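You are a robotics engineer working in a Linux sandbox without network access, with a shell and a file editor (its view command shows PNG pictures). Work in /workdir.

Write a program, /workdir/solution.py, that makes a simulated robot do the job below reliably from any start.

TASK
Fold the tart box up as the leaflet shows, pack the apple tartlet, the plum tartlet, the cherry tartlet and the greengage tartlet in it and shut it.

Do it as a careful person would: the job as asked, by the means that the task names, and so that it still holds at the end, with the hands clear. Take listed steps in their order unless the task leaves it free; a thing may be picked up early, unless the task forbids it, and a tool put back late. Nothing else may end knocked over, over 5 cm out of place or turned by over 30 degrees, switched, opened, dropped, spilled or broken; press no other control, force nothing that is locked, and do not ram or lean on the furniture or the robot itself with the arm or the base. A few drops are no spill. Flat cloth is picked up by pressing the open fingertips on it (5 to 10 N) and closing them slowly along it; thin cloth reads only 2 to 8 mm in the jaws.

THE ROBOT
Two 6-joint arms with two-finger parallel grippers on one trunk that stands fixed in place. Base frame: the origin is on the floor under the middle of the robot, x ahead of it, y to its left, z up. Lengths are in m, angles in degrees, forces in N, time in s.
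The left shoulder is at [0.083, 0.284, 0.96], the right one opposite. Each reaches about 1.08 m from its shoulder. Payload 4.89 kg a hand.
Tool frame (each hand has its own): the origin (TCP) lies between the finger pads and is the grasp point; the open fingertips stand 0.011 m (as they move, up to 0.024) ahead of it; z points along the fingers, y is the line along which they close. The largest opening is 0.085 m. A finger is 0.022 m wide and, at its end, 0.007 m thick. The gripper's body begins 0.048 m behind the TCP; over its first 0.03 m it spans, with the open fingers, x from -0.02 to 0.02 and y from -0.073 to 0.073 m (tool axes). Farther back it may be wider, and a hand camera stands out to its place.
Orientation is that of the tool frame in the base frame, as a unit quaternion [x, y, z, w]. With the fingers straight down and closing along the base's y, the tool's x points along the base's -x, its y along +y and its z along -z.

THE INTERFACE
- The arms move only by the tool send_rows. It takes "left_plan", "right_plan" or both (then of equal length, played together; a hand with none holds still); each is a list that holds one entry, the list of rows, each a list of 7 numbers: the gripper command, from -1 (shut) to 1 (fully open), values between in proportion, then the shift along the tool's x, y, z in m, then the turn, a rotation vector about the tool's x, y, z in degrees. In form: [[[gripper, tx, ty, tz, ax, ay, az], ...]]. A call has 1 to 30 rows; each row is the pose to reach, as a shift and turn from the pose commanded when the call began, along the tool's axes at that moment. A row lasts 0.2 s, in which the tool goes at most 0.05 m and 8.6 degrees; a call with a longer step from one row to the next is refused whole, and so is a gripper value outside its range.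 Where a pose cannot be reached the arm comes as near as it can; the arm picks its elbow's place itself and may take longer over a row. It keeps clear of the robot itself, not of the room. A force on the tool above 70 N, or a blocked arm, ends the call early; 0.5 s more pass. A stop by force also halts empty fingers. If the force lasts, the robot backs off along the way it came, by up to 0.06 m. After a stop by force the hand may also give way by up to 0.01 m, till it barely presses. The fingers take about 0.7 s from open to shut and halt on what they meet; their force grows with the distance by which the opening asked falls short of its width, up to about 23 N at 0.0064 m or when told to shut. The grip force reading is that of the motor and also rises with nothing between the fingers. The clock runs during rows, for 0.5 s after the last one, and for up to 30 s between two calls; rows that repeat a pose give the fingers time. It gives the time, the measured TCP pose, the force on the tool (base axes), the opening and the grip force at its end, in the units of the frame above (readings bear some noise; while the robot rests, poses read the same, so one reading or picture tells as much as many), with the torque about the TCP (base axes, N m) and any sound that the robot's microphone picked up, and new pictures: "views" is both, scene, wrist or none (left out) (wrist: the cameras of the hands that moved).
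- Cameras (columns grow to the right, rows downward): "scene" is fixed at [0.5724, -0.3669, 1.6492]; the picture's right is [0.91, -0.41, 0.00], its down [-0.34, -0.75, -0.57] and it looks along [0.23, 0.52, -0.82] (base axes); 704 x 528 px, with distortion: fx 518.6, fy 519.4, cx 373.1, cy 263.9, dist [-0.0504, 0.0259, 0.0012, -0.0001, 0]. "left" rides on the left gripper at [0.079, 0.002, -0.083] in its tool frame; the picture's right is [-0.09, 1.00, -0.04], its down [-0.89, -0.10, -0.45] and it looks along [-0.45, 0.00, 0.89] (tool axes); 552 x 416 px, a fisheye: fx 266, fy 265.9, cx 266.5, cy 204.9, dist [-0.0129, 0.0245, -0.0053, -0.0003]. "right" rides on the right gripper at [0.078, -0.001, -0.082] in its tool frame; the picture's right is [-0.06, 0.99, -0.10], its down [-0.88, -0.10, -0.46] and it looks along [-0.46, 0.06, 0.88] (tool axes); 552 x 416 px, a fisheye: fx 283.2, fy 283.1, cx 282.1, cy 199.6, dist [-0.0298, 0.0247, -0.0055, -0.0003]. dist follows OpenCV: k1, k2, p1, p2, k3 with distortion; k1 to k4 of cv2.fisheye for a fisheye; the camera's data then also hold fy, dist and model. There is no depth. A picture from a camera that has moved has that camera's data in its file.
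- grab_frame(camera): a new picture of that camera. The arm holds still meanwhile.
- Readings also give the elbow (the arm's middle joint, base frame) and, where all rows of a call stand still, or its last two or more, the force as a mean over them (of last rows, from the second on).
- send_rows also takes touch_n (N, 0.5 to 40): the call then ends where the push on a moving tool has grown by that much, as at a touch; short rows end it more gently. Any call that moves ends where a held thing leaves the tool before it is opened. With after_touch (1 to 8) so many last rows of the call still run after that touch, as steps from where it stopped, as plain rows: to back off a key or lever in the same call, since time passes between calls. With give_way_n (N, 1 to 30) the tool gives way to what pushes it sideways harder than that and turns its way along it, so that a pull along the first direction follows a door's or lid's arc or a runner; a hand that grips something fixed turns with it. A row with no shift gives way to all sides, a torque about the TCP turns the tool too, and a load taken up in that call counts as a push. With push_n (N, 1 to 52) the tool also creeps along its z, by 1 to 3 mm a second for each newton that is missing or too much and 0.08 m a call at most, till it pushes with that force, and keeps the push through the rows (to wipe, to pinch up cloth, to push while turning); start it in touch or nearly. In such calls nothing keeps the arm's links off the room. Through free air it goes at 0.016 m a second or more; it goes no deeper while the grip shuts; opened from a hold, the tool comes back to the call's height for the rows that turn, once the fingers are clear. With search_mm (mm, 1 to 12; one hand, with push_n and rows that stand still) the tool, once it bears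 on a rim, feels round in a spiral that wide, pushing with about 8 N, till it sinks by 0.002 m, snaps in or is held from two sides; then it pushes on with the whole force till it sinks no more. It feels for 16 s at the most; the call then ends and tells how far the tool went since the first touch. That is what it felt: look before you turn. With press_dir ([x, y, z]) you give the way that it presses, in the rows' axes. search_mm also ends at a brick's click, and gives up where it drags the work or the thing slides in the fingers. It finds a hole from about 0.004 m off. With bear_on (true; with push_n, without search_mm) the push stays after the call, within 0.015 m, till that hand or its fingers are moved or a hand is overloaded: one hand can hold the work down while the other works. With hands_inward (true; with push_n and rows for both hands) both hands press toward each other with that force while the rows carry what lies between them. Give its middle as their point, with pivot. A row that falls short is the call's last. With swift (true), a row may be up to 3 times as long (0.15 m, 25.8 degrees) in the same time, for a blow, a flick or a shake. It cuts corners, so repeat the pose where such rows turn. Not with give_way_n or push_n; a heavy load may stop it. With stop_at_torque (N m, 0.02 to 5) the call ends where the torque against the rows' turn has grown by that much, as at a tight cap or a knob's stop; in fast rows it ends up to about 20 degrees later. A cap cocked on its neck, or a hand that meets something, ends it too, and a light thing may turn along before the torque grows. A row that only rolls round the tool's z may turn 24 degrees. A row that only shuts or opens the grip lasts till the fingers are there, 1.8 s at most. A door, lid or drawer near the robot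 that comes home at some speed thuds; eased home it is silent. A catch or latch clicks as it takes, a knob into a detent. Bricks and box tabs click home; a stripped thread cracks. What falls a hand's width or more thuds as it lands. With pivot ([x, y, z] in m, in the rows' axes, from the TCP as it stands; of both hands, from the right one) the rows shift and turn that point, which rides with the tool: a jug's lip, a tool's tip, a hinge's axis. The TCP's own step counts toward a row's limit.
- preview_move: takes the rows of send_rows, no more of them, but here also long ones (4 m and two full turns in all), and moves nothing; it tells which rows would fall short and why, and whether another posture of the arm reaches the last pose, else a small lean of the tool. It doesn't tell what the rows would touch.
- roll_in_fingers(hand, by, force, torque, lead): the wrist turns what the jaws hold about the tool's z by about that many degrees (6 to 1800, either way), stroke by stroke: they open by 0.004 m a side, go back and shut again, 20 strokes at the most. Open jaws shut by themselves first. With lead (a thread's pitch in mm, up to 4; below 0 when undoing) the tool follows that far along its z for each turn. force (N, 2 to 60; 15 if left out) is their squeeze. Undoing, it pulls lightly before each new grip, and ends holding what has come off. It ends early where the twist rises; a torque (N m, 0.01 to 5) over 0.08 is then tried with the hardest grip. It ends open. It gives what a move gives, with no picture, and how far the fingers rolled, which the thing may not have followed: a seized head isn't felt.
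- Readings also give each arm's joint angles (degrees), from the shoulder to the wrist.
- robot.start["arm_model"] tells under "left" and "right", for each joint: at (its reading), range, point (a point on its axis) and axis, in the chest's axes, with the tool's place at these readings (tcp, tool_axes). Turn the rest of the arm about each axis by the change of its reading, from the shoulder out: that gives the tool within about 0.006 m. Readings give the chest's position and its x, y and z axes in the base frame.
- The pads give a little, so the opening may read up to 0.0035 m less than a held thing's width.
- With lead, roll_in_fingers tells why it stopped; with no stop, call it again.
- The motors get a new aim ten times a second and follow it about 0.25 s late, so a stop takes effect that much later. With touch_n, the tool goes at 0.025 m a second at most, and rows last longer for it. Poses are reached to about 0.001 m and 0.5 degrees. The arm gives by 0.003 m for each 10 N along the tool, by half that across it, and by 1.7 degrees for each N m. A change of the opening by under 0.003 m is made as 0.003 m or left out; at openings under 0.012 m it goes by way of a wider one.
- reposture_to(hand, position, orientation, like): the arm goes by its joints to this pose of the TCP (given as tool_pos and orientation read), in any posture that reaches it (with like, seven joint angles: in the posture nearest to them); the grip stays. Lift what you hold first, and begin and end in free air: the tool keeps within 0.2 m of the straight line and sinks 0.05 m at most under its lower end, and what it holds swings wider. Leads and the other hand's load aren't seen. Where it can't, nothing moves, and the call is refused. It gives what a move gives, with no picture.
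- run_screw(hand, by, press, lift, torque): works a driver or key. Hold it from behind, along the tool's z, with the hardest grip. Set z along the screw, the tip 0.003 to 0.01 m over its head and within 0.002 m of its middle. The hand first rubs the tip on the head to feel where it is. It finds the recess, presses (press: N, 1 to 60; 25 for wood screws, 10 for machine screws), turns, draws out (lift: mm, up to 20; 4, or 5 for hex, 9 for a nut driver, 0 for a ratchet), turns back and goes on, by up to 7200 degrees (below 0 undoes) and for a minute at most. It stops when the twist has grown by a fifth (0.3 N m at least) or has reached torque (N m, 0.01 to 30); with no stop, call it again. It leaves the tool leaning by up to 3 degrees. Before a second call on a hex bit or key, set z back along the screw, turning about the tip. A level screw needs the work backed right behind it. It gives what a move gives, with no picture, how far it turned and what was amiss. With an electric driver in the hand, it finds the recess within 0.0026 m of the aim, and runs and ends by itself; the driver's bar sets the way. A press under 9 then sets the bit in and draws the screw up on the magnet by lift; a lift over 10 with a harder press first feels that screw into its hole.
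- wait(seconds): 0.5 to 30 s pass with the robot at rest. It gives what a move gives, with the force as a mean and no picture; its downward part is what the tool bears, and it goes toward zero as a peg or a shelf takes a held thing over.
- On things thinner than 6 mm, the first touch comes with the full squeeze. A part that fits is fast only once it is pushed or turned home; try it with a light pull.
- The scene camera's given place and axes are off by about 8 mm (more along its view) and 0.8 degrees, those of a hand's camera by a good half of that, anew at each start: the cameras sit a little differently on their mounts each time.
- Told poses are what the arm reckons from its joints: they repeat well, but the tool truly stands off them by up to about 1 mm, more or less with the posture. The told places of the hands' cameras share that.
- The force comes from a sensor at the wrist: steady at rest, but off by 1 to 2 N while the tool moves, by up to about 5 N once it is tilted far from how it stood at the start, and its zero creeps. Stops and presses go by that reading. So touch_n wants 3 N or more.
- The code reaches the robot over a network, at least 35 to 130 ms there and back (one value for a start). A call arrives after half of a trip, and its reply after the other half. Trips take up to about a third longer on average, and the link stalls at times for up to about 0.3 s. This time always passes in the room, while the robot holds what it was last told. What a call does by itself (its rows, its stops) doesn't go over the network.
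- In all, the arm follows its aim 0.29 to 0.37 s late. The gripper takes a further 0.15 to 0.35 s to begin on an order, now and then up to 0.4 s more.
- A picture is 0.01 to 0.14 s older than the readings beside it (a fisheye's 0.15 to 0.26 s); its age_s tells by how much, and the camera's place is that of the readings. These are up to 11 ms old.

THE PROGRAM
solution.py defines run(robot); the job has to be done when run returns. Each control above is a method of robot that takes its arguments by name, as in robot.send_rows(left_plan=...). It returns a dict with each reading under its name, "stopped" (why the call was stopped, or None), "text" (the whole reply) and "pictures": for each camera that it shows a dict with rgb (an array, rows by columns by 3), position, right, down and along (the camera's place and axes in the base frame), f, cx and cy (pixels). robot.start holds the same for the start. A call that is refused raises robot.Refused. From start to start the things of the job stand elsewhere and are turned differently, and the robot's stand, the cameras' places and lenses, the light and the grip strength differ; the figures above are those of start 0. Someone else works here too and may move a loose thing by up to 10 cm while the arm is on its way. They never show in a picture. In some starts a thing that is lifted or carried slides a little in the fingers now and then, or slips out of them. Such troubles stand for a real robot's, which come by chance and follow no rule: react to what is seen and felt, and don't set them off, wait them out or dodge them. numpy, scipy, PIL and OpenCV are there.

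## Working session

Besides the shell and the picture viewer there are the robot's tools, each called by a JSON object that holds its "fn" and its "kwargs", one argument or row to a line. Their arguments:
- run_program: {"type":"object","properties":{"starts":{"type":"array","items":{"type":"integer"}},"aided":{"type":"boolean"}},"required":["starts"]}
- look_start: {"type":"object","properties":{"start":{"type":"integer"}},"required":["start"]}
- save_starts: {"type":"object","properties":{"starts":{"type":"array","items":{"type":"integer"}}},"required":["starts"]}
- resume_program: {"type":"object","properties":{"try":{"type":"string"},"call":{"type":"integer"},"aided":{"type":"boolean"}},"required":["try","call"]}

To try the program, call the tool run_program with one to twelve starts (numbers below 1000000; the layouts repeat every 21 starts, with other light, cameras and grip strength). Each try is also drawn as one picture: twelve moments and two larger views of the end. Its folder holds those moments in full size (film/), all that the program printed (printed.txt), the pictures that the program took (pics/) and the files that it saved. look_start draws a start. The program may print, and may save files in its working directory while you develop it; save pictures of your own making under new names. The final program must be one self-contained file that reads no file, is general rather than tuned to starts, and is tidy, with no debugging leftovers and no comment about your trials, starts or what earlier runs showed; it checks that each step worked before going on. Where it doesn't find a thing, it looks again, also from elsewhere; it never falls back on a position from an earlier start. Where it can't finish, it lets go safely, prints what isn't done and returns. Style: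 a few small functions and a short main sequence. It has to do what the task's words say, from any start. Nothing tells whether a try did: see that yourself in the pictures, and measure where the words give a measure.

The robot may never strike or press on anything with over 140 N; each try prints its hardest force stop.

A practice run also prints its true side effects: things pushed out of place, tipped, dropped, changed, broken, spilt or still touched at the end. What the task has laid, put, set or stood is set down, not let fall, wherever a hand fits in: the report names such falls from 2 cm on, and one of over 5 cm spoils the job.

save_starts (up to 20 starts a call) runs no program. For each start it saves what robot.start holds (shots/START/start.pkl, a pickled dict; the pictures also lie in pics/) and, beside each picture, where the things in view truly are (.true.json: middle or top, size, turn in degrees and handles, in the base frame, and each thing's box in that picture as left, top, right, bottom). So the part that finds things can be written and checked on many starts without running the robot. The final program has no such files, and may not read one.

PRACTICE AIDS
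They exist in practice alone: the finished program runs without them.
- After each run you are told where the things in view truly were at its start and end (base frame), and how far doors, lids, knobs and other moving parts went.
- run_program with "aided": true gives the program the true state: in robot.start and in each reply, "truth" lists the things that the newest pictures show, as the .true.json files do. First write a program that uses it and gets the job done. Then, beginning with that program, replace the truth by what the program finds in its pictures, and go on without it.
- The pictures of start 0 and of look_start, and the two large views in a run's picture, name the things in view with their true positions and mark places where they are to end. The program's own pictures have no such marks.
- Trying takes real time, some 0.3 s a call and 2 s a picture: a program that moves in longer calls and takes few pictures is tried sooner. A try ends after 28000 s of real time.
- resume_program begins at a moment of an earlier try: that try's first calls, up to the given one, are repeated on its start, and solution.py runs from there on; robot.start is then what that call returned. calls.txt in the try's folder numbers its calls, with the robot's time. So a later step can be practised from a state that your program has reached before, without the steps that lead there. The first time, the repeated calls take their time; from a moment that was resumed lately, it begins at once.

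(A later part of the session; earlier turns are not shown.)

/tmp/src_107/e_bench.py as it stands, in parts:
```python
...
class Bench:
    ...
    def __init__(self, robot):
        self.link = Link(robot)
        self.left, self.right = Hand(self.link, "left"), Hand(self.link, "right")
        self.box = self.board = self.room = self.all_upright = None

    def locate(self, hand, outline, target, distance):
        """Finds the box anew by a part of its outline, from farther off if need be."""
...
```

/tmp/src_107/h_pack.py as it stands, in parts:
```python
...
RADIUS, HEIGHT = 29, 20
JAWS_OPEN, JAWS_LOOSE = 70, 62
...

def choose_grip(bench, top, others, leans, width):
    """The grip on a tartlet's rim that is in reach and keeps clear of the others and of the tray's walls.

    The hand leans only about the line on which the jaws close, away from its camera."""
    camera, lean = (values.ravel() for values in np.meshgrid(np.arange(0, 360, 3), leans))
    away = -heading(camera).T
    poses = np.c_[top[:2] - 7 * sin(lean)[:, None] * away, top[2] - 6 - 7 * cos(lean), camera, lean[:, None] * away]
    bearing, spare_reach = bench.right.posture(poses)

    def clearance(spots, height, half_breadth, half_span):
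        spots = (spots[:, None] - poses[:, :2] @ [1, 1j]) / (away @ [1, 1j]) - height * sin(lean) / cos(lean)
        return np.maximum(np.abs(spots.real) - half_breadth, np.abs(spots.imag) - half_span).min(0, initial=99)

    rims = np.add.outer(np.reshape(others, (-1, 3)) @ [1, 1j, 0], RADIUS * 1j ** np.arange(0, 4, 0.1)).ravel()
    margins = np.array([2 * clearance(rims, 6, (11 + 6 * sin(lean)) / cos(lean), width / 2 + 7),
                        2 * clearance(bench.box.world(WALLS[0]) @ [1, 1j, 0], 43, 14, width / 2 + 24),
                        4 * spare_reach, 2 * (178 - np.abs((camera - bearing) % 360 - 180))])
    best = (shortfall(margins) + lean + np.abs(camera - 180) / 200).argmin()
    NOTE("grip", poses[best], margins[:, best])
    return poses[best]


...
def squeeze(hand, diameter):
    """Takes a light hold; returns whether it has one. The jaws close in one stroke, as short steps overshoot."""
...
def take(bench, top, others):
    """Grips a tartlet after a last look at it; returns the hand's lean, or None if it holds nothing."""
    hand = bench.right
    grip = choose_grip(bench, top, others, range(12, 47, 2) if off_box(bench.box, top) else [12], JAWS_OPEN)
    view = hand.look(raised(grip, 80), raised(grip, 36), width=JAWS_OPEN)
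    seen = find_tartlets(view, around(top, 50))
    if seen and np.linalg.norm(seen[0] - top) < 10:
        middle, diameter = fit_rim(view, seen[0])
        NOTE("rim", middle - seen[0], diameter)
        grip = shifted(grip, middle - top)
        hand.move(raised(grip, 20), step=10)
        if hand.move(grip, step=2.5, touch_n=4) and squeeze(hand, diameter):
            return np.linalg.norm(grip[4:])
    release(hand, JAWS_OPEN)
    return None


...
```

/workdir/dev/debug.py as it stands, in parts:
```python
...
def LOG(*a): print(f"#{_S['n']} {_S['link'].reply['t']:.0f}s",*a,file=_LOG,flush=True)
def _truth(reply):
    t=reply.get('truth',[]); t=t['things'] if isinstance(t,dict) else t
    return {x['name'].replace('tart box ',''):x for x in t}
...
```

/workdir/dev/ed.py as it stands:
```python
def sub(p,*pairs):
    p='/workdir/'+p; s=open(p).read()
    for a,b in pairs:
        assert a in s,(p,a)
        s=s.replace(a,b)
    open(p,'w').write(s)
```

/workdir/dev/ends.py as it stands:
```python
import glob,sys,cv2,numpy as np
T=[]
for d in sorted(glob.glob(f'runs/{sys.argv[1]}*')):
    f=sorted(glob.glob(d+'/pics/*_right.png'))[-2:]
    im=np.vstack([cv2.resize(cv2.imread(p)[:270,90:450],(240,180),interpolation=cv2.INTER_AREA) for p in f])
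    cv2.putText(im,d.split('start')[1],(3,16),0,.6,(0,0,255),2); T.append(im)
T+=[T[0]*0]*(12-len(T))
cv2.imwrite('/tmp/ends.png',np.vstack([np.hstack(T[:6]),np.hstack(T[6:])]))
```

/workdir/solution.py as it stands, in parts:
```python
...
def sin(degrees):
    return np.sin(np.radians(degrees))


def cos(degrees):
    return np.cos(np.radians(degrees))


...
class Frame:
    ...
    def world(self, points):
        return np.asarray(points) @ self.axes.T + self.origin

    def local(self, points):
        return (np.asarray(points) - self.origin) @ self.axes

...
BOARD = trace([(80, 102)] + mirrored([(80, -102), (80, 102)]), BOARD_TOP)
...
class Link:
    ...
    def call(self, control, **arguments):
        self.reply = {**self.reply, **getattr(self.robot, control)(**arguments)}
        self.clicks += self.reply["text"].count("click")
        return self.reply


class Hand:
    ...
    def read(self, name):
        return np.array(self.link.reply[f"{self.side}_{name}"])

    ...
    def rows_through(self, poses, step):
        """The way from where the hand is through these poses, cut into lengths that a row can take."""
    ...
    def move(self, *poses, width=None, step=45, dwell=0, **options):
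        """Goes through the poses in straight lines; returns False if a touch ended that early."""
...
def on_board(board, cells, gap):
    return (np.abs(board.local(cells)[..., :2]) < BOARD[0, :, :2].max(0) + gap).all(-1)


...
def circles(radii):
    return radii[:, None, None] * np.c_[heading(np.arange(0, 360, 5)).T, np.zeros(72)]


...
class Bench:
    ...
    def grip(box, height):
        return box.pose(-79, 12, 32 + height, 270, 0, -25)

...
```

View /tmp/a.png

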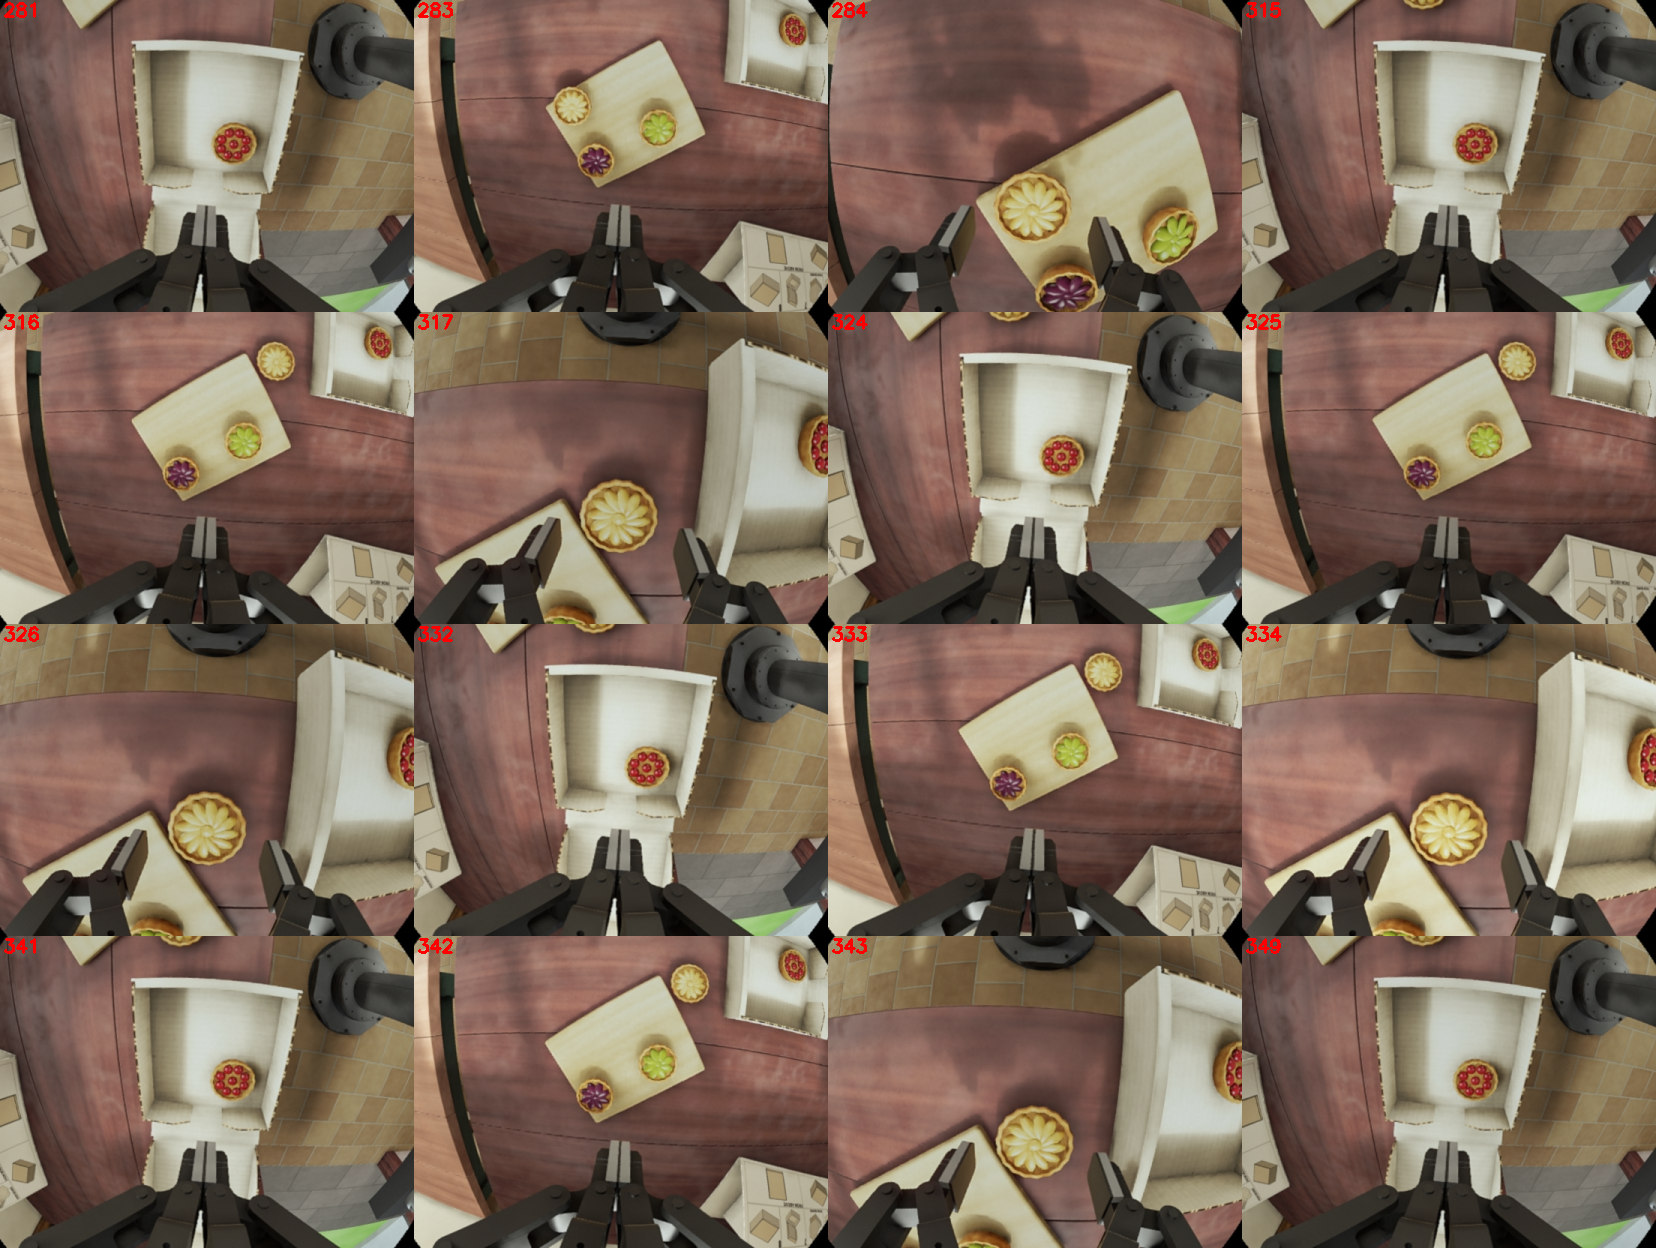

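```bash
cd /workdir && cat dev/debug.py; ls dev/exp; python dev/ends.py 107
```

```text
# ======== development harness
import pickle,sys,traceback,time
np.set_printoptions(precision=1,suppress=True,linewidth=200)
_LOG=open('log.txt','w'); _S={'n':N0,'views':[],'T':{}}
def LOG(*a): print(f"#{_S['n']} {_S['link'].reply['t']:.0f}s",*a,file=_LOG,flush=True)
def _truth(reply):
    t=reply.get('truth',[]); t=t['things'] if isinstance(t,dict) else t
    return {x['name'].replace('tart box ',''):x for x in t}
def _angles(N): return ' '.join(''.join(w[0] for w in k.split()).upper()+'='+str(round(v['now'])) for k,v in sorted(N.items()) if 'now' in v and abs(v['now'])>1.5)
def _truebox(N):
    b=N.get('tart box')
    if not b: return
    P=[];Q=[]
    for n,q in {'right side':(79,0),'left side':(-79,0),'back wall':(0,84),'front wall':(0,-84),'lid':(0,135),'lid flap':(0,293),'inner wall':(0,-142),'wall top':(0,-135),'left lid wing':(-74.6,214.4),'right lid wing':(74.6,214.4)}.items():
        if n in N and abs(N[n]['pivot'][2]-b['centre'][2])<.0015: P.append(N[n]['pivot'][:2]);Q.append(q)
    if len(P)<2: return Frame(*np.array(b['centre'])*1000-[0,0,1.5],b['yaw'])
    P=np.array(P+[b['centre'][:2]])@[1000,1000j];Q=np.array(Q+[(0,0)])@[1,1j]
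    r=np.sum((P-P.mean())*np.conj(Q-Q.mean())); r/=abs(r); o=P.mean()-r*Q.mean()
    return Frame(o.real,o.imag,b['centre'][2]*1000-1.5,np.angle(r,deg=True))
def _state(N,box):
    t=_truebox(N)
    return (f"true {box.local(t.origin)} {(t.yaw-box.yaw+180)%360-180:.1f} tilt {N['tart box']['tilt']} " if t and box else '')+_angles(N)
_call=Link.call
def call(s,control,**a):
    r=_call(s,control,**a); _S['n']+=1
    x=[l[:150] for l in r['text'].split('\n') if not l.startswith(('t:','left_','right_','chest','left joints','right joints','taken')) and 'as was asked' not in l]
    if r.get('stopped') and 'as was asked' in r['stopped']: x.append('touch')
    if x: LOG('   >',x)
    return r
Link.call=call
def NOTE(tag,h,box,see=False):
    x=''
    if tag=='round':
        C=[(np.array(t['centre'])*1000+[0,0,t['size'][2]*500]-box,n[:2],t.get('tilt')) for n,t in _truth(_S['link'].reply).items() if 'tartlet' in n]
        return LOG(' round',round(float(h),1),_S['bench'].box.local(box) if _S['bench'].box else box,*(min(C,key=lambda c:np.linalg.norm(c[0])) if C else ''))
    if not isinstance(h,Hand): return LOG(tag,h,box)
    if tag=='carried':
        x=f"grip {h.read('gripper_force')} "
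        if AIDED: x+=str(min([(np.array(t['centre'])*1000-h.tip,n[:2],t.get('tilt')) for n,t in _truth(h.link.call('grab_frame',camera=see)).items() if 'tartlet' in n]+[(np.full(3,999),)],key=lambda c:np.linalg.norm(c[0])))
    elif see and AIDED: x=_state(_truth(h.link.call('grab_frame',camera='scene' if see is True else see)),_S['bench'].box)
    LOG(tag,h.side[0],'cmd',box.local(h.pose[:3]),'meas',box.local(h.tip),'F',h.force@box.axes,'w',h.read('opening')*1000,x)
_view=View.__init__
def view(s,h):
    _view(s,h); b=_S['bench'].box; r=dict(h.link.reply); r['pictures']={h.side:s.picture}
    _S['views'].append((h.side,r,h.mount.copy(),b and (*b.origin,b.yaw),_S.get('step')))
View.__init__=view
_fit=fit
def fit(*a,**k):
    r=_fit(*a,**k); _S['share']=r[1]
    if k.get('calibrate'): LOG('calib',round(r[1],2),_S['bench'].left.mount,_S['bench'].right.mount)
    return r
_locate=Bench.locate
def locate(s,*a,**k):
    old=s.box; v=_locate(s,*a,**k)
    LOG('locate',s.box.origin,round(s.box.yaw,1),'moved',old.local(s.box.origin)[:2],round((s.box.yaw-old.yaw+180)%360-180,1),'share',round(_S['share'],2),_state(_truth(s.link.reply),s.box)); return v
Bench.locate=locate
_push=push
def push(b,h,m,i,w,O,T):
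    b=_S['bench']; LOG('push',h.side,m,np.round(O[-1]),round(np.angle(T[-1],deg=True)),'risk',push_risks(b,np.array([m]),np.array([i]),O[None],T[None])[0],'margins now',folding_margins(b,place_of(b.box))[:,0]); _push(b,h,m,i,w,O,T)
def run(robot):
    global AIDED
    AIDED='truth' in robot.start
    b=Bench(robot); _S.update(link=b.link,bench=b)
    if STATE:
        import base64,zlib
        d=pickle.loads(zlib.decompress(base64.b64decode(STATE)))
        b.box,b.board=Frame(*d['box']),Frame(*d['board']); b.room=Room.__new__(Room); b.room.edge=Frame(*d['edge'])
        b.room.cells=grid((200,1300),(-600,800),b.box.origin[2],5); b.room.clearances=d['clear'].astype(float)*3
        for h in(b.left,b.right): h.mount,h.tare,h.tcp,h.axes,h.width=d[h.side]
    try:
        for name in RUN:
            _S['step']=name
            if b.room:
                f=lambda q:(*q.origin,q.yaw)
                d=dict(n=_S['n'],box=f(b.box),board=f(b.board),edge=f(b.room.edge),clear=np.clip(b.room.clearances/3,-100,100).round().astype(np.int8))
                for h in(b.left,b.right): d[h.side]=(h.mount,h.tare,h.tcp,h.axes,h.width)
                pickle.dump(d,open(f'state_{name}.pkl','wb'))
            globals()[name](b)
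            if name=='survey': LOG('edge',b.room.edge.origin,b.room.edge.yaw,'board',b.board.origin,round(b.board.yaw))
            LOG('== done',name,_state(_truth(b.link.call('grab_frame',camera='scene')),b.box) if AIDED else '')
    except Exception as e:
        LOG('FAILED',name,repr(e),'' if isinstance(e,Trouble) else traceback.format_exc())
        for c in('scene','left','right'): LOG(_state(_truth(b.link.call('grab_frame',camera=c)),b.box))
    pickle.dump(_S['views'],open('views.pkl','wb'))

def peek(b):
    h=b.right; x,y,z=b.board.origin
    b.left.move(raised(b.left.pose,150))
    h.look(h.viewpoint(np.array([x,y,z+20,180,0,0.]),290))
    for n,t in _truth(b.link.reply).items():
        if 'tartlet' in n: h.look(h.viewpoint(np.r_[np.array(t['centre'])*1000,180,0,0.],180),width=75)
    h.move(ASIDE,width=0)
ana.py
head.py
mass.py
```

View /tmp/ends.png

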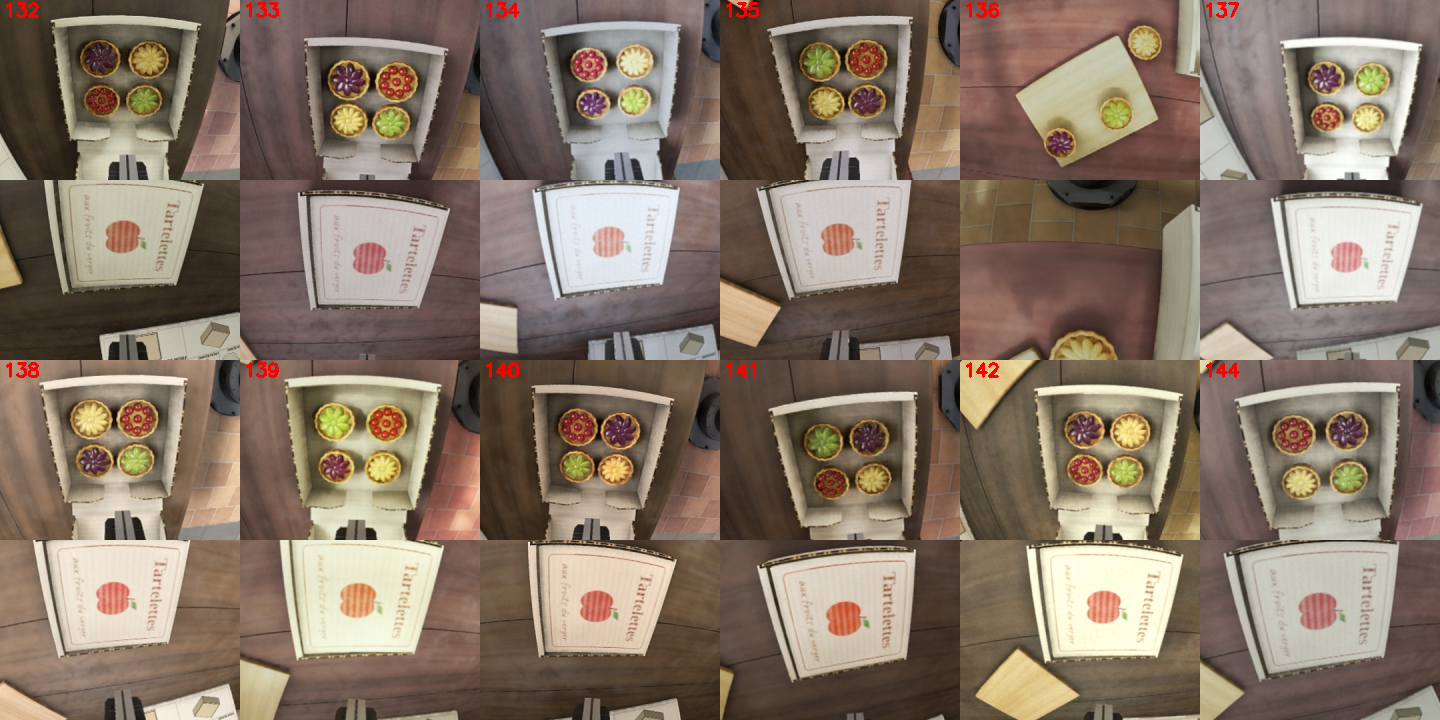

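```bash
cd /workdir && python - <<'E'
exec(open('/workdir/dev/ed.py').read())
sub('src/e_bench.py',('''        self.box = self.board = self.room = self.all_upright = None
''','''        self.box = self.board = self.room = self.all_upright = None
        self.snags = []  # where the fingers met something on their way down to a tartlet
'''))
sub('src/h_pack.py',('''def choose_grip(bench, top, others, leans, width):
    """The grip on a tartlet's rim that is in reach and keeps clear of the others and of the tray's walls.
''','''def low_obstacles(bench, top, others):
    """What the fingertips must keep clear of around this top, as spots x + iy."""
    points = [other + circles(np.array([RADIUS]))[0] for other in others] + bench.snags
    if not on_board(bench.board, top, 12):
        points.append(bench.board.world(BOARD[0]))
    return np.vstack([np.zeros((0, 3)), *points]) @ [1, 1j, 0]


def choose_grip(bench, top, others, leans, width):
    """The grip on a tartlet's rim that is in reach and keeps clear of low things and of the tray's walls.
'''),
('''    rims = np.add.outer(np.reshape(others, (-1, 3)) @ [1, 1j, 0], RADIUS * 1j ** np.arange(0, 4, 0.1)).ravel()
    margins = np.array([2 * clearance(rims, 6, (11 + 6 * sin(lean)) / cos(lean), width / 2 + 7),
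''','''    low = low_obstacles(bench, top, others)
    margins = np.array([2 * clearance(low, 6, (11 + 6 * sin(lean)) / cos(lean), width / 2 + 7),
'''),
('''        if hand.move(grip, step=2.5, touch_n=4) and squeeze(hand, diameter):
            return np.linalg.norm(grip[4:])
''','''        if not hand.move(grip, step=2.5, touch_n=4):
            bench.snags += [hand.tip + side * JAWS_OPEN / 2 * hand.axes[:, 1] for side in (1, -1)]
        elif squeeze(hand, diameter):
            bench.snags = []
            return np.linalg.norm(grip[4:])
'''))
E
cat > dev/exp/drop.py <<'E'

# ---- forced drops (development only)
_carry=carry; _D={'n':0,'rng':None,'last':False}
def carry(bench,grip,others):
    h=bench.right
    if _D['rng'] is None: _D['rng']=np.random.default_rng(int(abs(bench.box.origin).sum()*1000))
    if _D['last'] or _D['n']>=4:
        _D['last']=False; return _carry(bench,grip,others)
    _D['last']=True; _D['n']+=1
    got=[]; h.move=lambda *t,**k: got.extend(t)
    _carry(bench,grip,others); del h.move
    rows=h.rows_through(got,20); k=int(_D['rng'].integers(2,len(rows)))
    h.move(*rows[:k],step=21)
    LOG('DROP at',k,len(rows),bench.box.local(h.tip))
    h.move(*rows[k:],width=h.width+8,step=21)
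    N=_truth(h.link.call('grab_frame',camera='scene'))
    LOG('DROPPED',[(n[:2],bench.box.local(np.array(t['centre'])*1000).round().tolist(),t.get('tilt')) for n,t in N.items() if 'tartlet' in n])
E
python dev/build.py survey pack && cat dev/exp/drop.py >> solution.py
```

```text
(no output)
```

{"fn": "run_program", "kwargs": {
  "starts": [132,133,134,135,136,138,140,141,142,144,128,130],
  "aided": true
}}

```text
start 132: the program ran to its end; ended at 1433 s after 768 calls; force stops 0; side effects: greengage tartlet was dropped, not set down; greengage tartlet was let fall 7 cm into its place; picture: runs/108_start132/film.png
truly, at the start (base frame, m): tart box middle [0.814, 0.111, 0.737], turned 0.0 degrees; apple tartlet middle [0.748, -0.185, 0.758], turned 106.0 degrees; tart box inside top [0.814, 0.112, 0.739], turned 0.0 degrees; plum tartlet middle [0.852, -0.194, 0.758], turned -134.0 degrees; cherry tartlet middle [0.84, -0.281, 0.758], turned 82.0 degrees; greengage tartlet middle [0.752, -0.28, 0.758], turned -70.0 degrees; tart box left side middle [0.709, 0.111, 0.737], turned to -0.0 degrees (shut 90.0, open 0.0); pastry board middle [0.805, -0.246, 0.741], turned 6.0 degrees; tart box left back ear middle [0.71, 0.22, 0.737], turned to 0.0 degrees (shut 90.0, open 0.0); tart box left front ear middle [0.708, 0.001, 0.737], turned to -0.0 degrees (shut 90.0, open 0.0); tart box left lid wing middle [0.721, 0.329, 0.737], turned to 0.0 degrees (shut 90.0, open 0.0); tart box back wall middle [0.814, 0.22, 0.737], turned to -0.0 degrees (shut 90.0, open 0.0); tart box front wall middle [0.813, 0.001, 0.737], turned to -0.0 degrees (shut 90.0, open 0.0); tart box inner wall middle [0.813, -0.057, 0.737], turned to -0.0 degrees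 (shut 90.0, open 0.0); tart box wall top middle [0.813, -0.028, 0.737], turned to -0.0 degrees (shut 90.0, open 0.0)
truly, at the end (base frame, m): tart box middle [0.789, 0.032, 0.737], turned 2.0 degrees; apple tartlet middle [0.756, 0.065, 0.749], turned 29.0 degrees; tart box inside top [0.789, 0.034, 0.739], turned 2.0 degrees; plum tartlet middle [0.852, -0.194, 0.758], turned -134.0 degrees; cherry tartlet middle [0.84, -0.28, 0.758], turned 82.0 degrees; greengage tartlet middle [0.757, -0.105, 0.746], turned 106.0 degrees; tart box wall top middle [0.791, -0.049, 0.788], turned to 92.4 degrees (shut 90.0, open 0.0); tart box front wall middle [0.791, -0.052, 0.763], turned to 89.5 degrees (shut 90.0, open 0.0); tart box inner wall middle [0.791, -0.045, 0.763], turned to 86.8 degrees (shut 90.0, open 0.0); tart box left side middle [0.71, 0.03, 0.763], turned to 89.7 degrees (shut 90.0, open 0.0); pastry board middle [0.805, -0.246, 0.741], turned 6.0 degrees; tart box lid flap middle [0.781, 0.287, 0.872], turned to 67.5 degrees (shut 90.0, open 0.0); tart box right side middle [0.868, 0.035, 0.763], turned to 89.7 degrees (shut 90.0, open 0.0); tart box left back ear middle [0.735, 0.114, 0.763], turned to 85.1 degrees (shut 90.0, open 0.0); tart box lid middle [0.783, 0.225, 0.808], turned to -0.4 degrees (shut 90.0, open 0.0); tart box right back ear middle [0.837, 0.117, 0.763], turned to 85.4 degrees (shut 90.0, open 0.0)
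truly, parts that move: tart box left side turns from 90 (shut) to 0 (open) degrees: -0 at the start, -0.1 to 147.2 on the way, 89.7 at the end; tart box left back ear turns from 90 (shut) to 0 (open) degrees: 0 at the start, -29.4 to 146.1 on the way, 85.1 at the end; tart box left front ear turns from 90 (shut) to 0 (open) degrees: -0 at the start, -29.4 to 142.5 on the way, 89.6 at the end; tart box left lid wing turns from 90 (shut) to 0 (open) degrees: 0 at the start, 0 to 150.3 on the way, 88.1 at the end; tart box back wall turns from 90 (shut) to 0 (open) degrees: -0 at the start, -0.1 to 90.5 on the way, 33.5 at the end; tart box front wall turns from 90 (shut) to 0 (open) degrees: -0 at the start, -0 to 90.5 on the way, 89.5 at the end; tart box inner wall turns from 90 (shut) to 0 (open) degrees: -0 at the start, -0 to 129.2 on the way, 86.8 at the end; tart box wall top turns from 90 (shut) to 0 (open) degrees: -0 at the start, -0 to 93.9 on the way, 92.4 at the end

start 133: the program ran to its end; ended at 983 s after 422 calls; force stops 0; side effects: apple tartlet was dropped, not set down; cherry tartlet was dropped, not set down; apple tartlet was let fall 5 cm into its place; cherry tartlet was let fall 6 cm into its place; picture: runs/108_start133/film.png
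truly, at the start (base frame, m): tart box middle [0.757, 0.135, 0.75], turned 30.0 degrees; apple tartlet middle [0.98, -0.234, 0.771], turned 63.0 degrees; tart box inside top [0.756, 0.137, 0.751], turned 30.0 degrees; plum tartlet middle [0.997, -0.338, 0.771], turned 178.0 degrees; cherry tartlet middle [0.879, -0.252, 0.771], turned 62.0 degrees; greengage tartlet middle [0.879, -0.333, 0.771], turned -138.0 degrees; tart box left lid wing middle [0.568, 0.278, 0.75], turned to 0.0 degrees (shut 90.0, open 0.0); tart box left back ear middle [0.612, 0.179, 0.75], turned to 0.0 degrees (shut 90.0, open 0.0); tart box lid middle [0.651, 0.322, 0.75], turned to -0.0 degrees (shut 90.0, open 0.0); tart box back wall middle [0.703, 0.231, 0.75], turned to -0.0 degrees (shut 90.0, open 0.0); tart box left side middle [0.666, 0.084, 0.75], turned to -0.0 degrees (shut 90.0, open 0.0); tart box lid flap middle [0.602, 0.408, 0.75], turned to 0.0 degrees (shut 90.0, open 0.0); tart box right lid wing middle [0.731, 0.371, 0.75], turned to 0.0 degrees (shut 90.0, open 0.0); tart box right back ear middle [0.794, 0.282, 0.75], turned to 0.0 degrees (shut 90.0, open 0.0); tart box left front ear middle [0.72, -0.012, 0.75], turned to -0.0 degrees (shut 90.0, open 0.0)
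truly, at the end (base frame, m): tart box middle [0.728, 0.083, 0.75], turned 2.0 degrees; apple tartlet middle [0.679, 0.067, 0.776], turned -138.0 degrees; tart box inside top [0.728, 0.085, 0.751], turned 2.0 degrees; plum tartlet middle [0.997, -0.338, 0.771], turned 178.0 degrees; cherry tartlet middle [0.723, 0.023, 0.777], turned 151.0 degrees; greengage tartlet middle [0.697, 0.117, 0.762], turned 162.0 degrees; tart box left side middle [0.649, 0.081, 0.775], turned to 89.4 degrees (shut 90.0, open 0.0); tart box wall top middle [0.731, 0.002, 0.8], turned to 92.4 degrees (shut 90.0, open 0.0); tart box left front ear middle [0.681, 0.001, 0.775], turned to 89.6 degrees (shut 90.0, open 0.0); tart box inner wall middle [0.73, 0.006, 0.775], turned to 86.8 degrees (shut 90.0, open 0.0); tart box left back ear middle [0.675, 0.165, 0.775], turned to 85.8 degrees (shut 90.0, open 0.0); tart box front wall middle [0.731, -0.001, 0.775], turned to 89.5 degrees (shut 90.0, open 0.0); tart box right side middle [0.807, 0.086, 0.775], turned to 89.7 degrees (shut 90.0, open 0.0); tart box lid flap middle [0.721, 0.338, 0.885], turned to 67.7 degrees (shut 90.0, open 0.0); tart box right back ear middle [0.776, 0.168, 0.775], turned to 85.4 degrees (shut 90.0, open 0.0); tart box back wall middle [0.725, 0.189, 0.764], turned to 33.6 degrees (shut 90.0, open 0.0)
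truly, parts that move: tart box left lid wing turns from 90 (shut) to 0 (open) degrees: 0 at the start, 0 to 151.2 on the way, 88.7 at the end; tart box left back ear turns from 90 (shut) to 0 (open) degrees: 0 at the start, -41.1 to 148 on the way, 85.8 at the end; tart box lid turns from 90 (shut) to 0 (open) degrees: -0 at the start, -0.5 to 1.5 on the way, -0.4 at the end; tart box back wall turns from 90 (shut) to 0 (open) degrees: -0 at the start, -0.1 to 90.5 on the way, 33.6 at the end; tart box left side turns from 90 (shut) to 0 (open) degrees: -0 at the start, -0.3 to 150 on the way, 89.4 at the end; tart box lid flap turns from 90 (shut) to 0 (open) degrees: 0 at the start, 0 to 117 on the way, 67.7 at the end; tart box right lid wing turns from 90 (shut) to 0 (open) degrees: 0 at the start, 0 to 151 on the way, 88.5 at the end; tart box right back ear turns from 90 (shut) to 0 (open) degrees: 0 at the start, -27.9 to 147.5 on the way, 85.4 at the end

start 134: the program ran to its end; ended at 998 s after 431 calls; force stops 0; side effects: none; picture: runs/108_start134/film.png
truly, at the start (base frame, m): tart box middle [0.815, 0.09, 0.734], turned 34.0 degrees; apple tartlet middle [0.9, -0.331, 0.755], turned -69.0 degrees; tart box inside top [0.814, 0.091, 0.736], turned 34.0 degrees; plum tartlet middle [0.881, -0.164, 0.755], turned -128.0 degrees; cherry tartlet middle [0.956, -0.212, 0.755], turned -158.0 degrees; greengage tartlet middle [0.835, -0.28, 0.755], turned -172.0 degrees; tart box left lid wing middle [0.616, 0.219, 0.734], turned to 0.0 degrees (shut 90.0, open 0.0); tart box left back ear middle [0.667, 0.123, 0.734], turned to 0.0 degrees (shut 90.0, open 0.0); tart box lid middle [0.696, 0.268, 0.734], turned to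 -0.0 degrees (shut 90.0, open 0.0); tart box back wall middle [0.754, 0.181, 0.734], turned to -0.0 degrees (shut 90.0, open 0.0); tart box lid flap middle [0.641, 0.351, 0.734], turned to 0.0 degrees (shut 90.0, open 0.0); tart box left side middle [0.727, 0.032, 0.734], turned to 0.0 degrees (shut 90.0, open 0.0); tart box right lid wing middle [0.773, 0.323, 0.734], turned to 0.0 degrees (shut 90.0, open 0.0); tart box right back ear middle [0.841, 0.239, 0.734], turned to 0.0 degrees (shut 90.0, open 0.0); tart box right side middle [0.902, 0.148, 0.734], turned to -0.0 degrees (shut 90.0, open 0.0); tart box left front ear middle [0.789, -0.06, 0.734], turned to -0.0 degrees (shut 90.0, open 0.0)
truly, at the end (base frame, m): tart box middle [0.756, 0.043, 0.734], turned -5.0 degrees; apple tartlet middle [0.723, 0.018, 0.746], turned -1.0 degrees; tart box inside top [0.756, 0.045, 0.736], turned -5.0 degrees; plum tartlet middle [0.791, 0.074, 0.746], turned 65.0 degrees; cherry tartlet middle [0.784, 0.012, 0.746], turned 157.0 degrees; greengage tartlet middle [0.728, 0.079, 0.746], turned 45.0 degrees; tart box wall top middle [0.75, -0.038, 0.785], turned to 92.5 degrees (shut 90.0, open 0.0); tart box right side middle [0.835, 0.037, 0.76], turned to 89.7 degrees (shut 90.0, open 0.0); tart box left side middle [0.677, 0.049, 0.76], turned to 89.7 degrees (shut 90.0, open 0.0); tart box inner wall middle [0.75, -0.034, 0.76], turned to 86.7 degrees (shut 90.0, open 0.0); tart box right back ear middle [0.813, 0.122, 0.76], turned to 85.4 degrees (shut 90.0, open 0.0); tart box left back ear middle [0.712, 0.13, 0.76], turned to 85.1 degrees (shut 90.0, open 0.0); tart box front wall middle [0.749, -0.041, 0.76], turned to 89.5 degrees (shut 90.0, open 0.0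); tart box lid flap middle [0.777, 0.297, 0.87], turned to 67.6 degrees (shut 90.0, open 0.0); tart box back wall middle [0.765, 0.148, 0.749], turned to 33.6 degrees (shut 90.0, open 0.0); tart box left lid wing middle [0.697, 0.233, 0.824], turned to 88.7 degrees (shut 90.0, open 0.0)
truly, parts that move: tart box left lid wing turns from 90 (shut) to 0 (open) degrees: 0 at the start, 0 to 151.3 on the way, 88.7 at the end; tart box left back ear turns from 90 (shut) to 0 (open) degrees: 0 at the start, -33.2 to 145.6 on the way, 85.1 at the end; tart box lid turns from 90 (shut) to 0 (open) degrees: -0 at the start, -0.5 to 1.5 on the way, -0.3 at the end; tart box back wall turns from 90 (shut) to 0 (open) degrees: -0 at the start, -0.1 to 90.5 on the way, 33.6 at the end; tart box lid flap turns from 90 (shut) to 0 (open) degrees: 0 at the start, 0 to 116.9 on the way, 67.6 at the end; tart box left side turns from 90 (shut) to 0 (open) degrees: 0 at the start, 0 to 148.1 on the way, 89.7 at the end; tart box right lid wing turns from 90 (shut) to 0 (open) degrees: 0 at the start, 0 to 149.7 on the way, 87.7 at the end; tart box right back ear turns from 90 (shut) to 0 (open) degrees: 0 at the start, -24.8 to 147.3 on the way, 85.4 at the end

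start 135: the program ran to its end; ended at 1008 s after 406 calls; force stops 0; side effects: plum tartlet was dropped, not set down; plum tartlet was let fall 7 cm into its place; picture: runs/108_start135/film.png
truly, at the start (base frame, m): tart box middle [0.763, 0.236, 0.732], turned -26.0 degrees; apple tartlet middle [0.897, -0.068, 0.753], turned 58.0 degrees; tart box inside top [0.764, 0.237, 0.734], turned -26.0 degrees; plum tartlet middle [0.822, -0.16, 0.753], turned 54.0 degrees; cherry tartlet middle [0.864, -0.229, 0.753], turned -172.0 degrees; greengage tartlet middle [0.938, -0.139, 0.753], turned -103.0 degrees; tart box left side middle [0.669, 0.281, 0.732], turned to -0.0 degrees (shut 90.0, open 0.0); tart box front wall middle [0.716, 0.137, 0.732], turned to -0.0 degrees (shut 90.0, open 0.0); tart box back wall middle [0.811, 0.335, 0.732], turned to -0.0 degrees (shut 90.0, open 0.0); tart box left front ear middle [0.621, 0.182, 0.732], turned to -0.0 degrees (shut 90.0, open 0.0); tart box left back ear middle [0.716, 0.379, 0.732], turned to 0.0 degrees (shut 90.0, open 0.0); tart box wall top middle [0.703, 0.111, 0.732], turned to -0.0 degrees (shut 90.0, open 0.0); tart box right side middle [0.858, 0.19, 0.732], turned to -0.0 degrees (shut 90.0, open 0.0); tart box inner wall middle [0.691, 0.085, 0.732], turned to 0.0 degrees (shut 90.0, open 0.0); tart box right front ear middle [0.81, 0.091, 0.732], turned to -0.0 degrees (shut 90.0, open 0.0); tart box right back ear middle [0.905, 0.289, 0.732], turned to 0.0 degrees (shut 90.0, open 0.0)
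truly, at the end (base frame, m): tart box middle [0.731, 0.106, 0.732], turned 3.0 degrees; apple tartlet middle [0.764, 0.143, 0.744], turned 122.0 degrees; tart box inside top [0.731, 0.108, 0.734], turned 3.0 degrees; plum tartlet middle [0.698, 0.138, 0.744], turned 17.0 degrees; cherry tartlet middle [0.702, 0.076, 0.744], turned -95.0 degrees; greengage tartlet middle [0.764, 0.078, 0.744], turned -167.0 degrees; tart box wall top middle [0.735, 0.025, 0.783], turned to 92.4 degrees (shut 90.0, open 0.0); tart box left side middle [0.652, 0.102, 0.758], turned to 89.7 degrees (shut 90.0, open 0.0); tart box right side middle [0.811, 0.109, 0.758], turned to 89.7 degrees (shut 90.0, open 0.0); tart box inner wall middle [0.735, 0.029, 0.758], turned to 86.8 degrees (shut 90.0, open 0.0); tart box left back ear middle [0.677, 0.186, 0.758], turned to 85.7 degrees (shut 90.0, open 0.0); tart box right back ear middle [0.778, 0.191, 0.758], turned to 85.4 degrees (shut 90.0, open 0.0); tart box front wall middle [0.735, 0.022, 0.758], turned to 89.5 degrees (shut 90.0, open 0.0); tart box lid flap middle [0.72, 0.355, 0.874], turned to 68.0 degrees (shut 90.0, open 0.0); tart box back wall middle [0.727, 0.211, 0.747], turned to 35.7 degrees (shut 90.0, open 0.0); tart box left lid wing middle [0.648, 0.284, 0.826], turned to 88.4 degrees (shut 90.0, open 0.0)
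truly, parts that move: tart box left side turns from 90 (shut) to 0 (open) degrees: -0 at the start, -0 to 149.1 on the way, 89.7 at the end; tart box front wall turns from 90 (shut) to 0 (open) degrees: -0 at the start, -0 to 90.6 on the way, 89.5 at the end; tart box back wall turns from 90 (shut) to 0 (open) degrees: -0 at the start, -0.2 to 90.2 on the way, 35.7 at the end; tart box left front ear turns from 90 (shut) to 0 (open) degrees: -0 at the start, -37.9 to 145.8 on the way, 89.6 at the end; tart box left back ear turns from 90 (shut) to 0 (open) degrees: 0 at the start, -37.8 to 147.6 on the way, 85.7 at the end; tart box wall top turns from 90 (shut) to 0 (open) degrees: -0 at the start, -0 to 93.9 on the way, 92.4 at the end; tart box right side turns from 90 (shut) to 0 (open) degrees: -0 at the start, -0 to 145.8 on the way, 89.7 at the end; tart box inner wall turns from 90 (shut) to 0 (open) degrees: 0 at the start, 0 to 130 on the way, 86.8 at the end

start 136: the program ran to its end; ended at 1295 s after 625 calls; force stops 0; side effects: cherry tartlet was dropped, not set down; tart box hangs over the edge; apple tartlet was let fall 5 cm into its place; cherry tartlet was let fall 6 cm into its place; picture: runs/108_start136/film.png
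truly, at the start (base frame, m): tart box middle [0.746, 0.252, 0.741], turned 16.0 degrees; apple tartlet middle [0.808, -0.144, 0.761], turned 160.0 degrees; tart box inside top [0.746, 0.254, 0.742], turned 16.0 degrees; plum tartlet middle [0.889, -0.107, 0.761], turned -162.0 degrees; cherry tartlet middle [0.763, -0.068, 0.761], turned -20.0 degrees; greengage tartlet middle [0.831, -0.019, 0.761], turned 21.0 degrees; tart box left back ear middle [0.615, 0.328, 0.741], turned to 0.0 degrees (shut 90.0, open 0.0); tart box left lid wing middle [0.595, 0.435, 0.741], turned to 0.0 degrees (shut 90.0, open 0.0); tart box back wall middle [0.715, 0.357, 0.741], turned to -0.0 degrees (shut 90.0, open 0.0); tart box lid middle [0.686, 0.458, 0.741], turned to -0.0 degrees (shut 90.0, open 0.0); tart box left side middle [0.646, 0.223, 0.741], turned to 0.0 degrees (shut 90.0, open 0.0); tart box lid flap middle [0.658, 0.554, 0.741], turned to 0.0 degrees (shut 90.0, open 0.0); tart box right lid wing middle [0.776, 0.487, 0.741], turned to 0.0 degrees (shut 90.0, open 0.0); tart box right back ear middle [0.816, 0.386, 0.741], turned to 0.0 degrees (shut 90.0, open 0.0); tart box right side middle [0.847, 0.281, 0.741], turned to -0.0 degrees (shut 90.0, open 0.0); tart box left front ear middle [0.676, 0.117, 0.741], turned to -0.0 degrees (shut 90.0, open 0.0)
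truly, at the end (base frame, m): tart box middle [0.666, 0.164, 0.741], turned 1.0 degrees; apple tartlet middle [0.634, 0.198, 0.752], turned 21.0 degrees; tart box inside top [0.666, 0.166, 0.742], turned 1.0 degrees; plum tartlet middle [0.698, 0.137, 0.752], turned 28.0 degrees; cherry tartlet middle [0.639, 0.131, 0.752], turned -2.0 degrees; greengage tartlet middle [0.697, 0.198, 0.752], turned -87.0 degrees; tart box wall top middle [0.667, 0.083, 0.792], turned to 92.5 degrees (shut 90.0, open 0.0); tart box right side middle [0.745, 0.165, 0.766], turned to 89.7 degrees (shut 90.0, open 0.0); tart box left side middle [0.587, 0.163, 0.766], turned to 89.7 degrees (shut 90.0, open 0.0); tart box inner wall middle [0.667, 0.087, 0.766], turned to 86.6 degrees (shut 90.0, open 0.0); tart box right back ear middle [0.715, 0.247, 0.766], turned to 86.0 degrees (shut 90.0, open 0.0); tart box left back ear middle [0.614, 0.246, 0.766], turned to 85.6 degrees (shut 90.0, open 0.0); tart box front wall middle [0.667, 0.08, 0.766], turned to 89.5 degrees (shut 90.0, open 0.0); tart box lid flap middle [0.662, 0.41, 0.886], turned to 67.9 degrees (shut 90.0, open 0.0); tart box back wall middle [0.664, 0.269, 0.756], turned to 37.1 degrees (shut 90.0, open 0.0); tart box right lid wing middle [0.738, 0.344, 0.837], turned to 88.5 degrees (shut 90.0, open 0.0)
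truly, parts that move: tart box left back ear turns from 90 (shut) to 0 (open) degrees: 0 at the start, -34.4 to 147 on the way, 85.6 at the end; tart box left lid wing turns from 90 (shut) to 0 (open) degrees: 0 at the start, -1.1 to 151.5 on the way, 88.9 at the end; tart box back wall turns from 90 (shut) to 0 (open) degrees: -0 at the start, -0.1 to 90.5 on the way, 37.1 at the end; tart box lid turns from 90 (shut) to 0 (open) degrees: -0 at the start, -0.4 to 0.5 on the way, -0.4 at the end; tart box left side turns from 90 (shut) to 0 (open) degrees: 0 at the start, -1.6 to 148.3 on the way, 89.7 at the end; tart box lid flap turns from 90 (shut) to 0 (open) degrees: 0 at the start, 0 to 117.4 on the way, 67.9 at the end; tart box right lid wing turns from 90 (shut) to 0 (open) degrees: 0 at the start, 0 to 150.9 on the way, 88.5 at the end; tart box right back ear turns from 90 (shut) to 0 (open) degrees: 0 at the start, -27.7 to 148.5 on the way, 86 at the end

start 138: the program ran to its end; ended at 1256 s after 567 calls; force stops 0; side effects: greengage tartlet was let fall 5 cm into its place; picture: runs/108_start138/film.png
truly, at the start (base frame, m): tart box middle [0.726, 0.116, 0.741], turned -9.0 degrees; apple tartlet middle [1.059, -0.214, 0.762], turned 102.0 degrees; tart box inside top [0.726, 0.118, 0.742], turned -9.0 degrees; plum tartlet middle [1.018, -0.125, 0.762], turned -13.0 degrees; cherry tartlet middle [0.977, -0.26, 0.762], turned 120.0 degrees; greengage tartlet middle [0.927, -0.164, 0.762], turned 102.0 degrees; tart box left back ear middle [0.64, 0.241, 0.741], turned to 0.0 degrees (shut 90.0, open 0.0); tart box left side middle [0.623, 0.133, 0.741], turned to -0.0 degrees (shut 90.0, open 0.0); tart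 box back wall middle [0.743, 0.225, 0.741], turned to -0.0 degrees (shut 90.0, open 0.0); tart box left lid wing middle [0.667, 0.346, 0.741], turned to 0.0 degrees (shut 90.0, open 0.0); tart box left front ear middle [0.606, 0.024, 0.741], turned to -0.0 degrees (shut 90.0, open 0.0); tart box lid middle [0.76, 0.328, 0.741], turned to 0.0 degrees (shut 90.0, open 0.0); tart box front wall middle [0.709, 0.008, 0.741], turned to -0.0 degrees (shut 90.0, open 0.0); tart box right back ear middle [0.846, 0.208, 0.741], turned to 0.0 degrees (shut 90.0, open 0.0); tart box right side middle [0.829, 0.1, 0.741], turned to -0.0 degrees (shut 90.0, open 0.0); tart box wall top middle [0.704, -0.021, 0.741], turned to -0.0 degrees (shut 90.0, open 0.0)
truly, at the end (base frame, m): tart box middle [0.724, 0.08, 0.741], turned 1.0 degrees; apple tartlet middle [1.059, -0.214, 0.762], turned 102.0 degrees; tart box inside top [0.724, 0.082, 0.742], turned 1.0 degrees; plum tartlet middle [0.755, 0.113, 0.753], turned -15.0 degrees; cherry tartlet middle [0.693, 0.112, 0.753], turned -65.0 degrees; greengage tartlet middle [0.693, 0.05, 0.753], turned 58.0 degrees; tart box right side middle [0.803, 0.082, 0.767], turned to 89.7 degrees (shut 90.0, open 0.0); tart box right back ear middle [0.772, 0.164, 0.767], turned to 86.5 degrees (shut 90.0, open 0.0); tart box wall top middle [0.725, -0.001, 0.792], turned to 89.1 degrees (shut 90.0, open 0.0); tart box left back ear middle [0.672, 0.162, 0.766], turned to 86.4 degrees (shut 90.0, open 0.0); tart box inner wall middle [0.725, 0.003, 0.767], turned to 90.1 degrees (shut 90.0, open 0.0); tart box left side middle [0.645, 0.079, 0.767], turned to 91.5 degrees (shut 90.0, open 0.0); tart box right front ear middle [0.775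, 0.001, 0.767], turned to 89.6 degrees (shut 90.0, open 0.0); tart box back wall middle [0.721, 0.19, 0.744], turned to 6.6 degrees (shut 90.0, open 0.0); tart box front wall middle [0.726, -0.004, 0.767], turned to 89.4 degrees (shut 90.0, open 0.0); tart box lid flap middle [0.717, 0.379, 0.779], turned to 67.6 degrees (shut 90.0, open 0.0)
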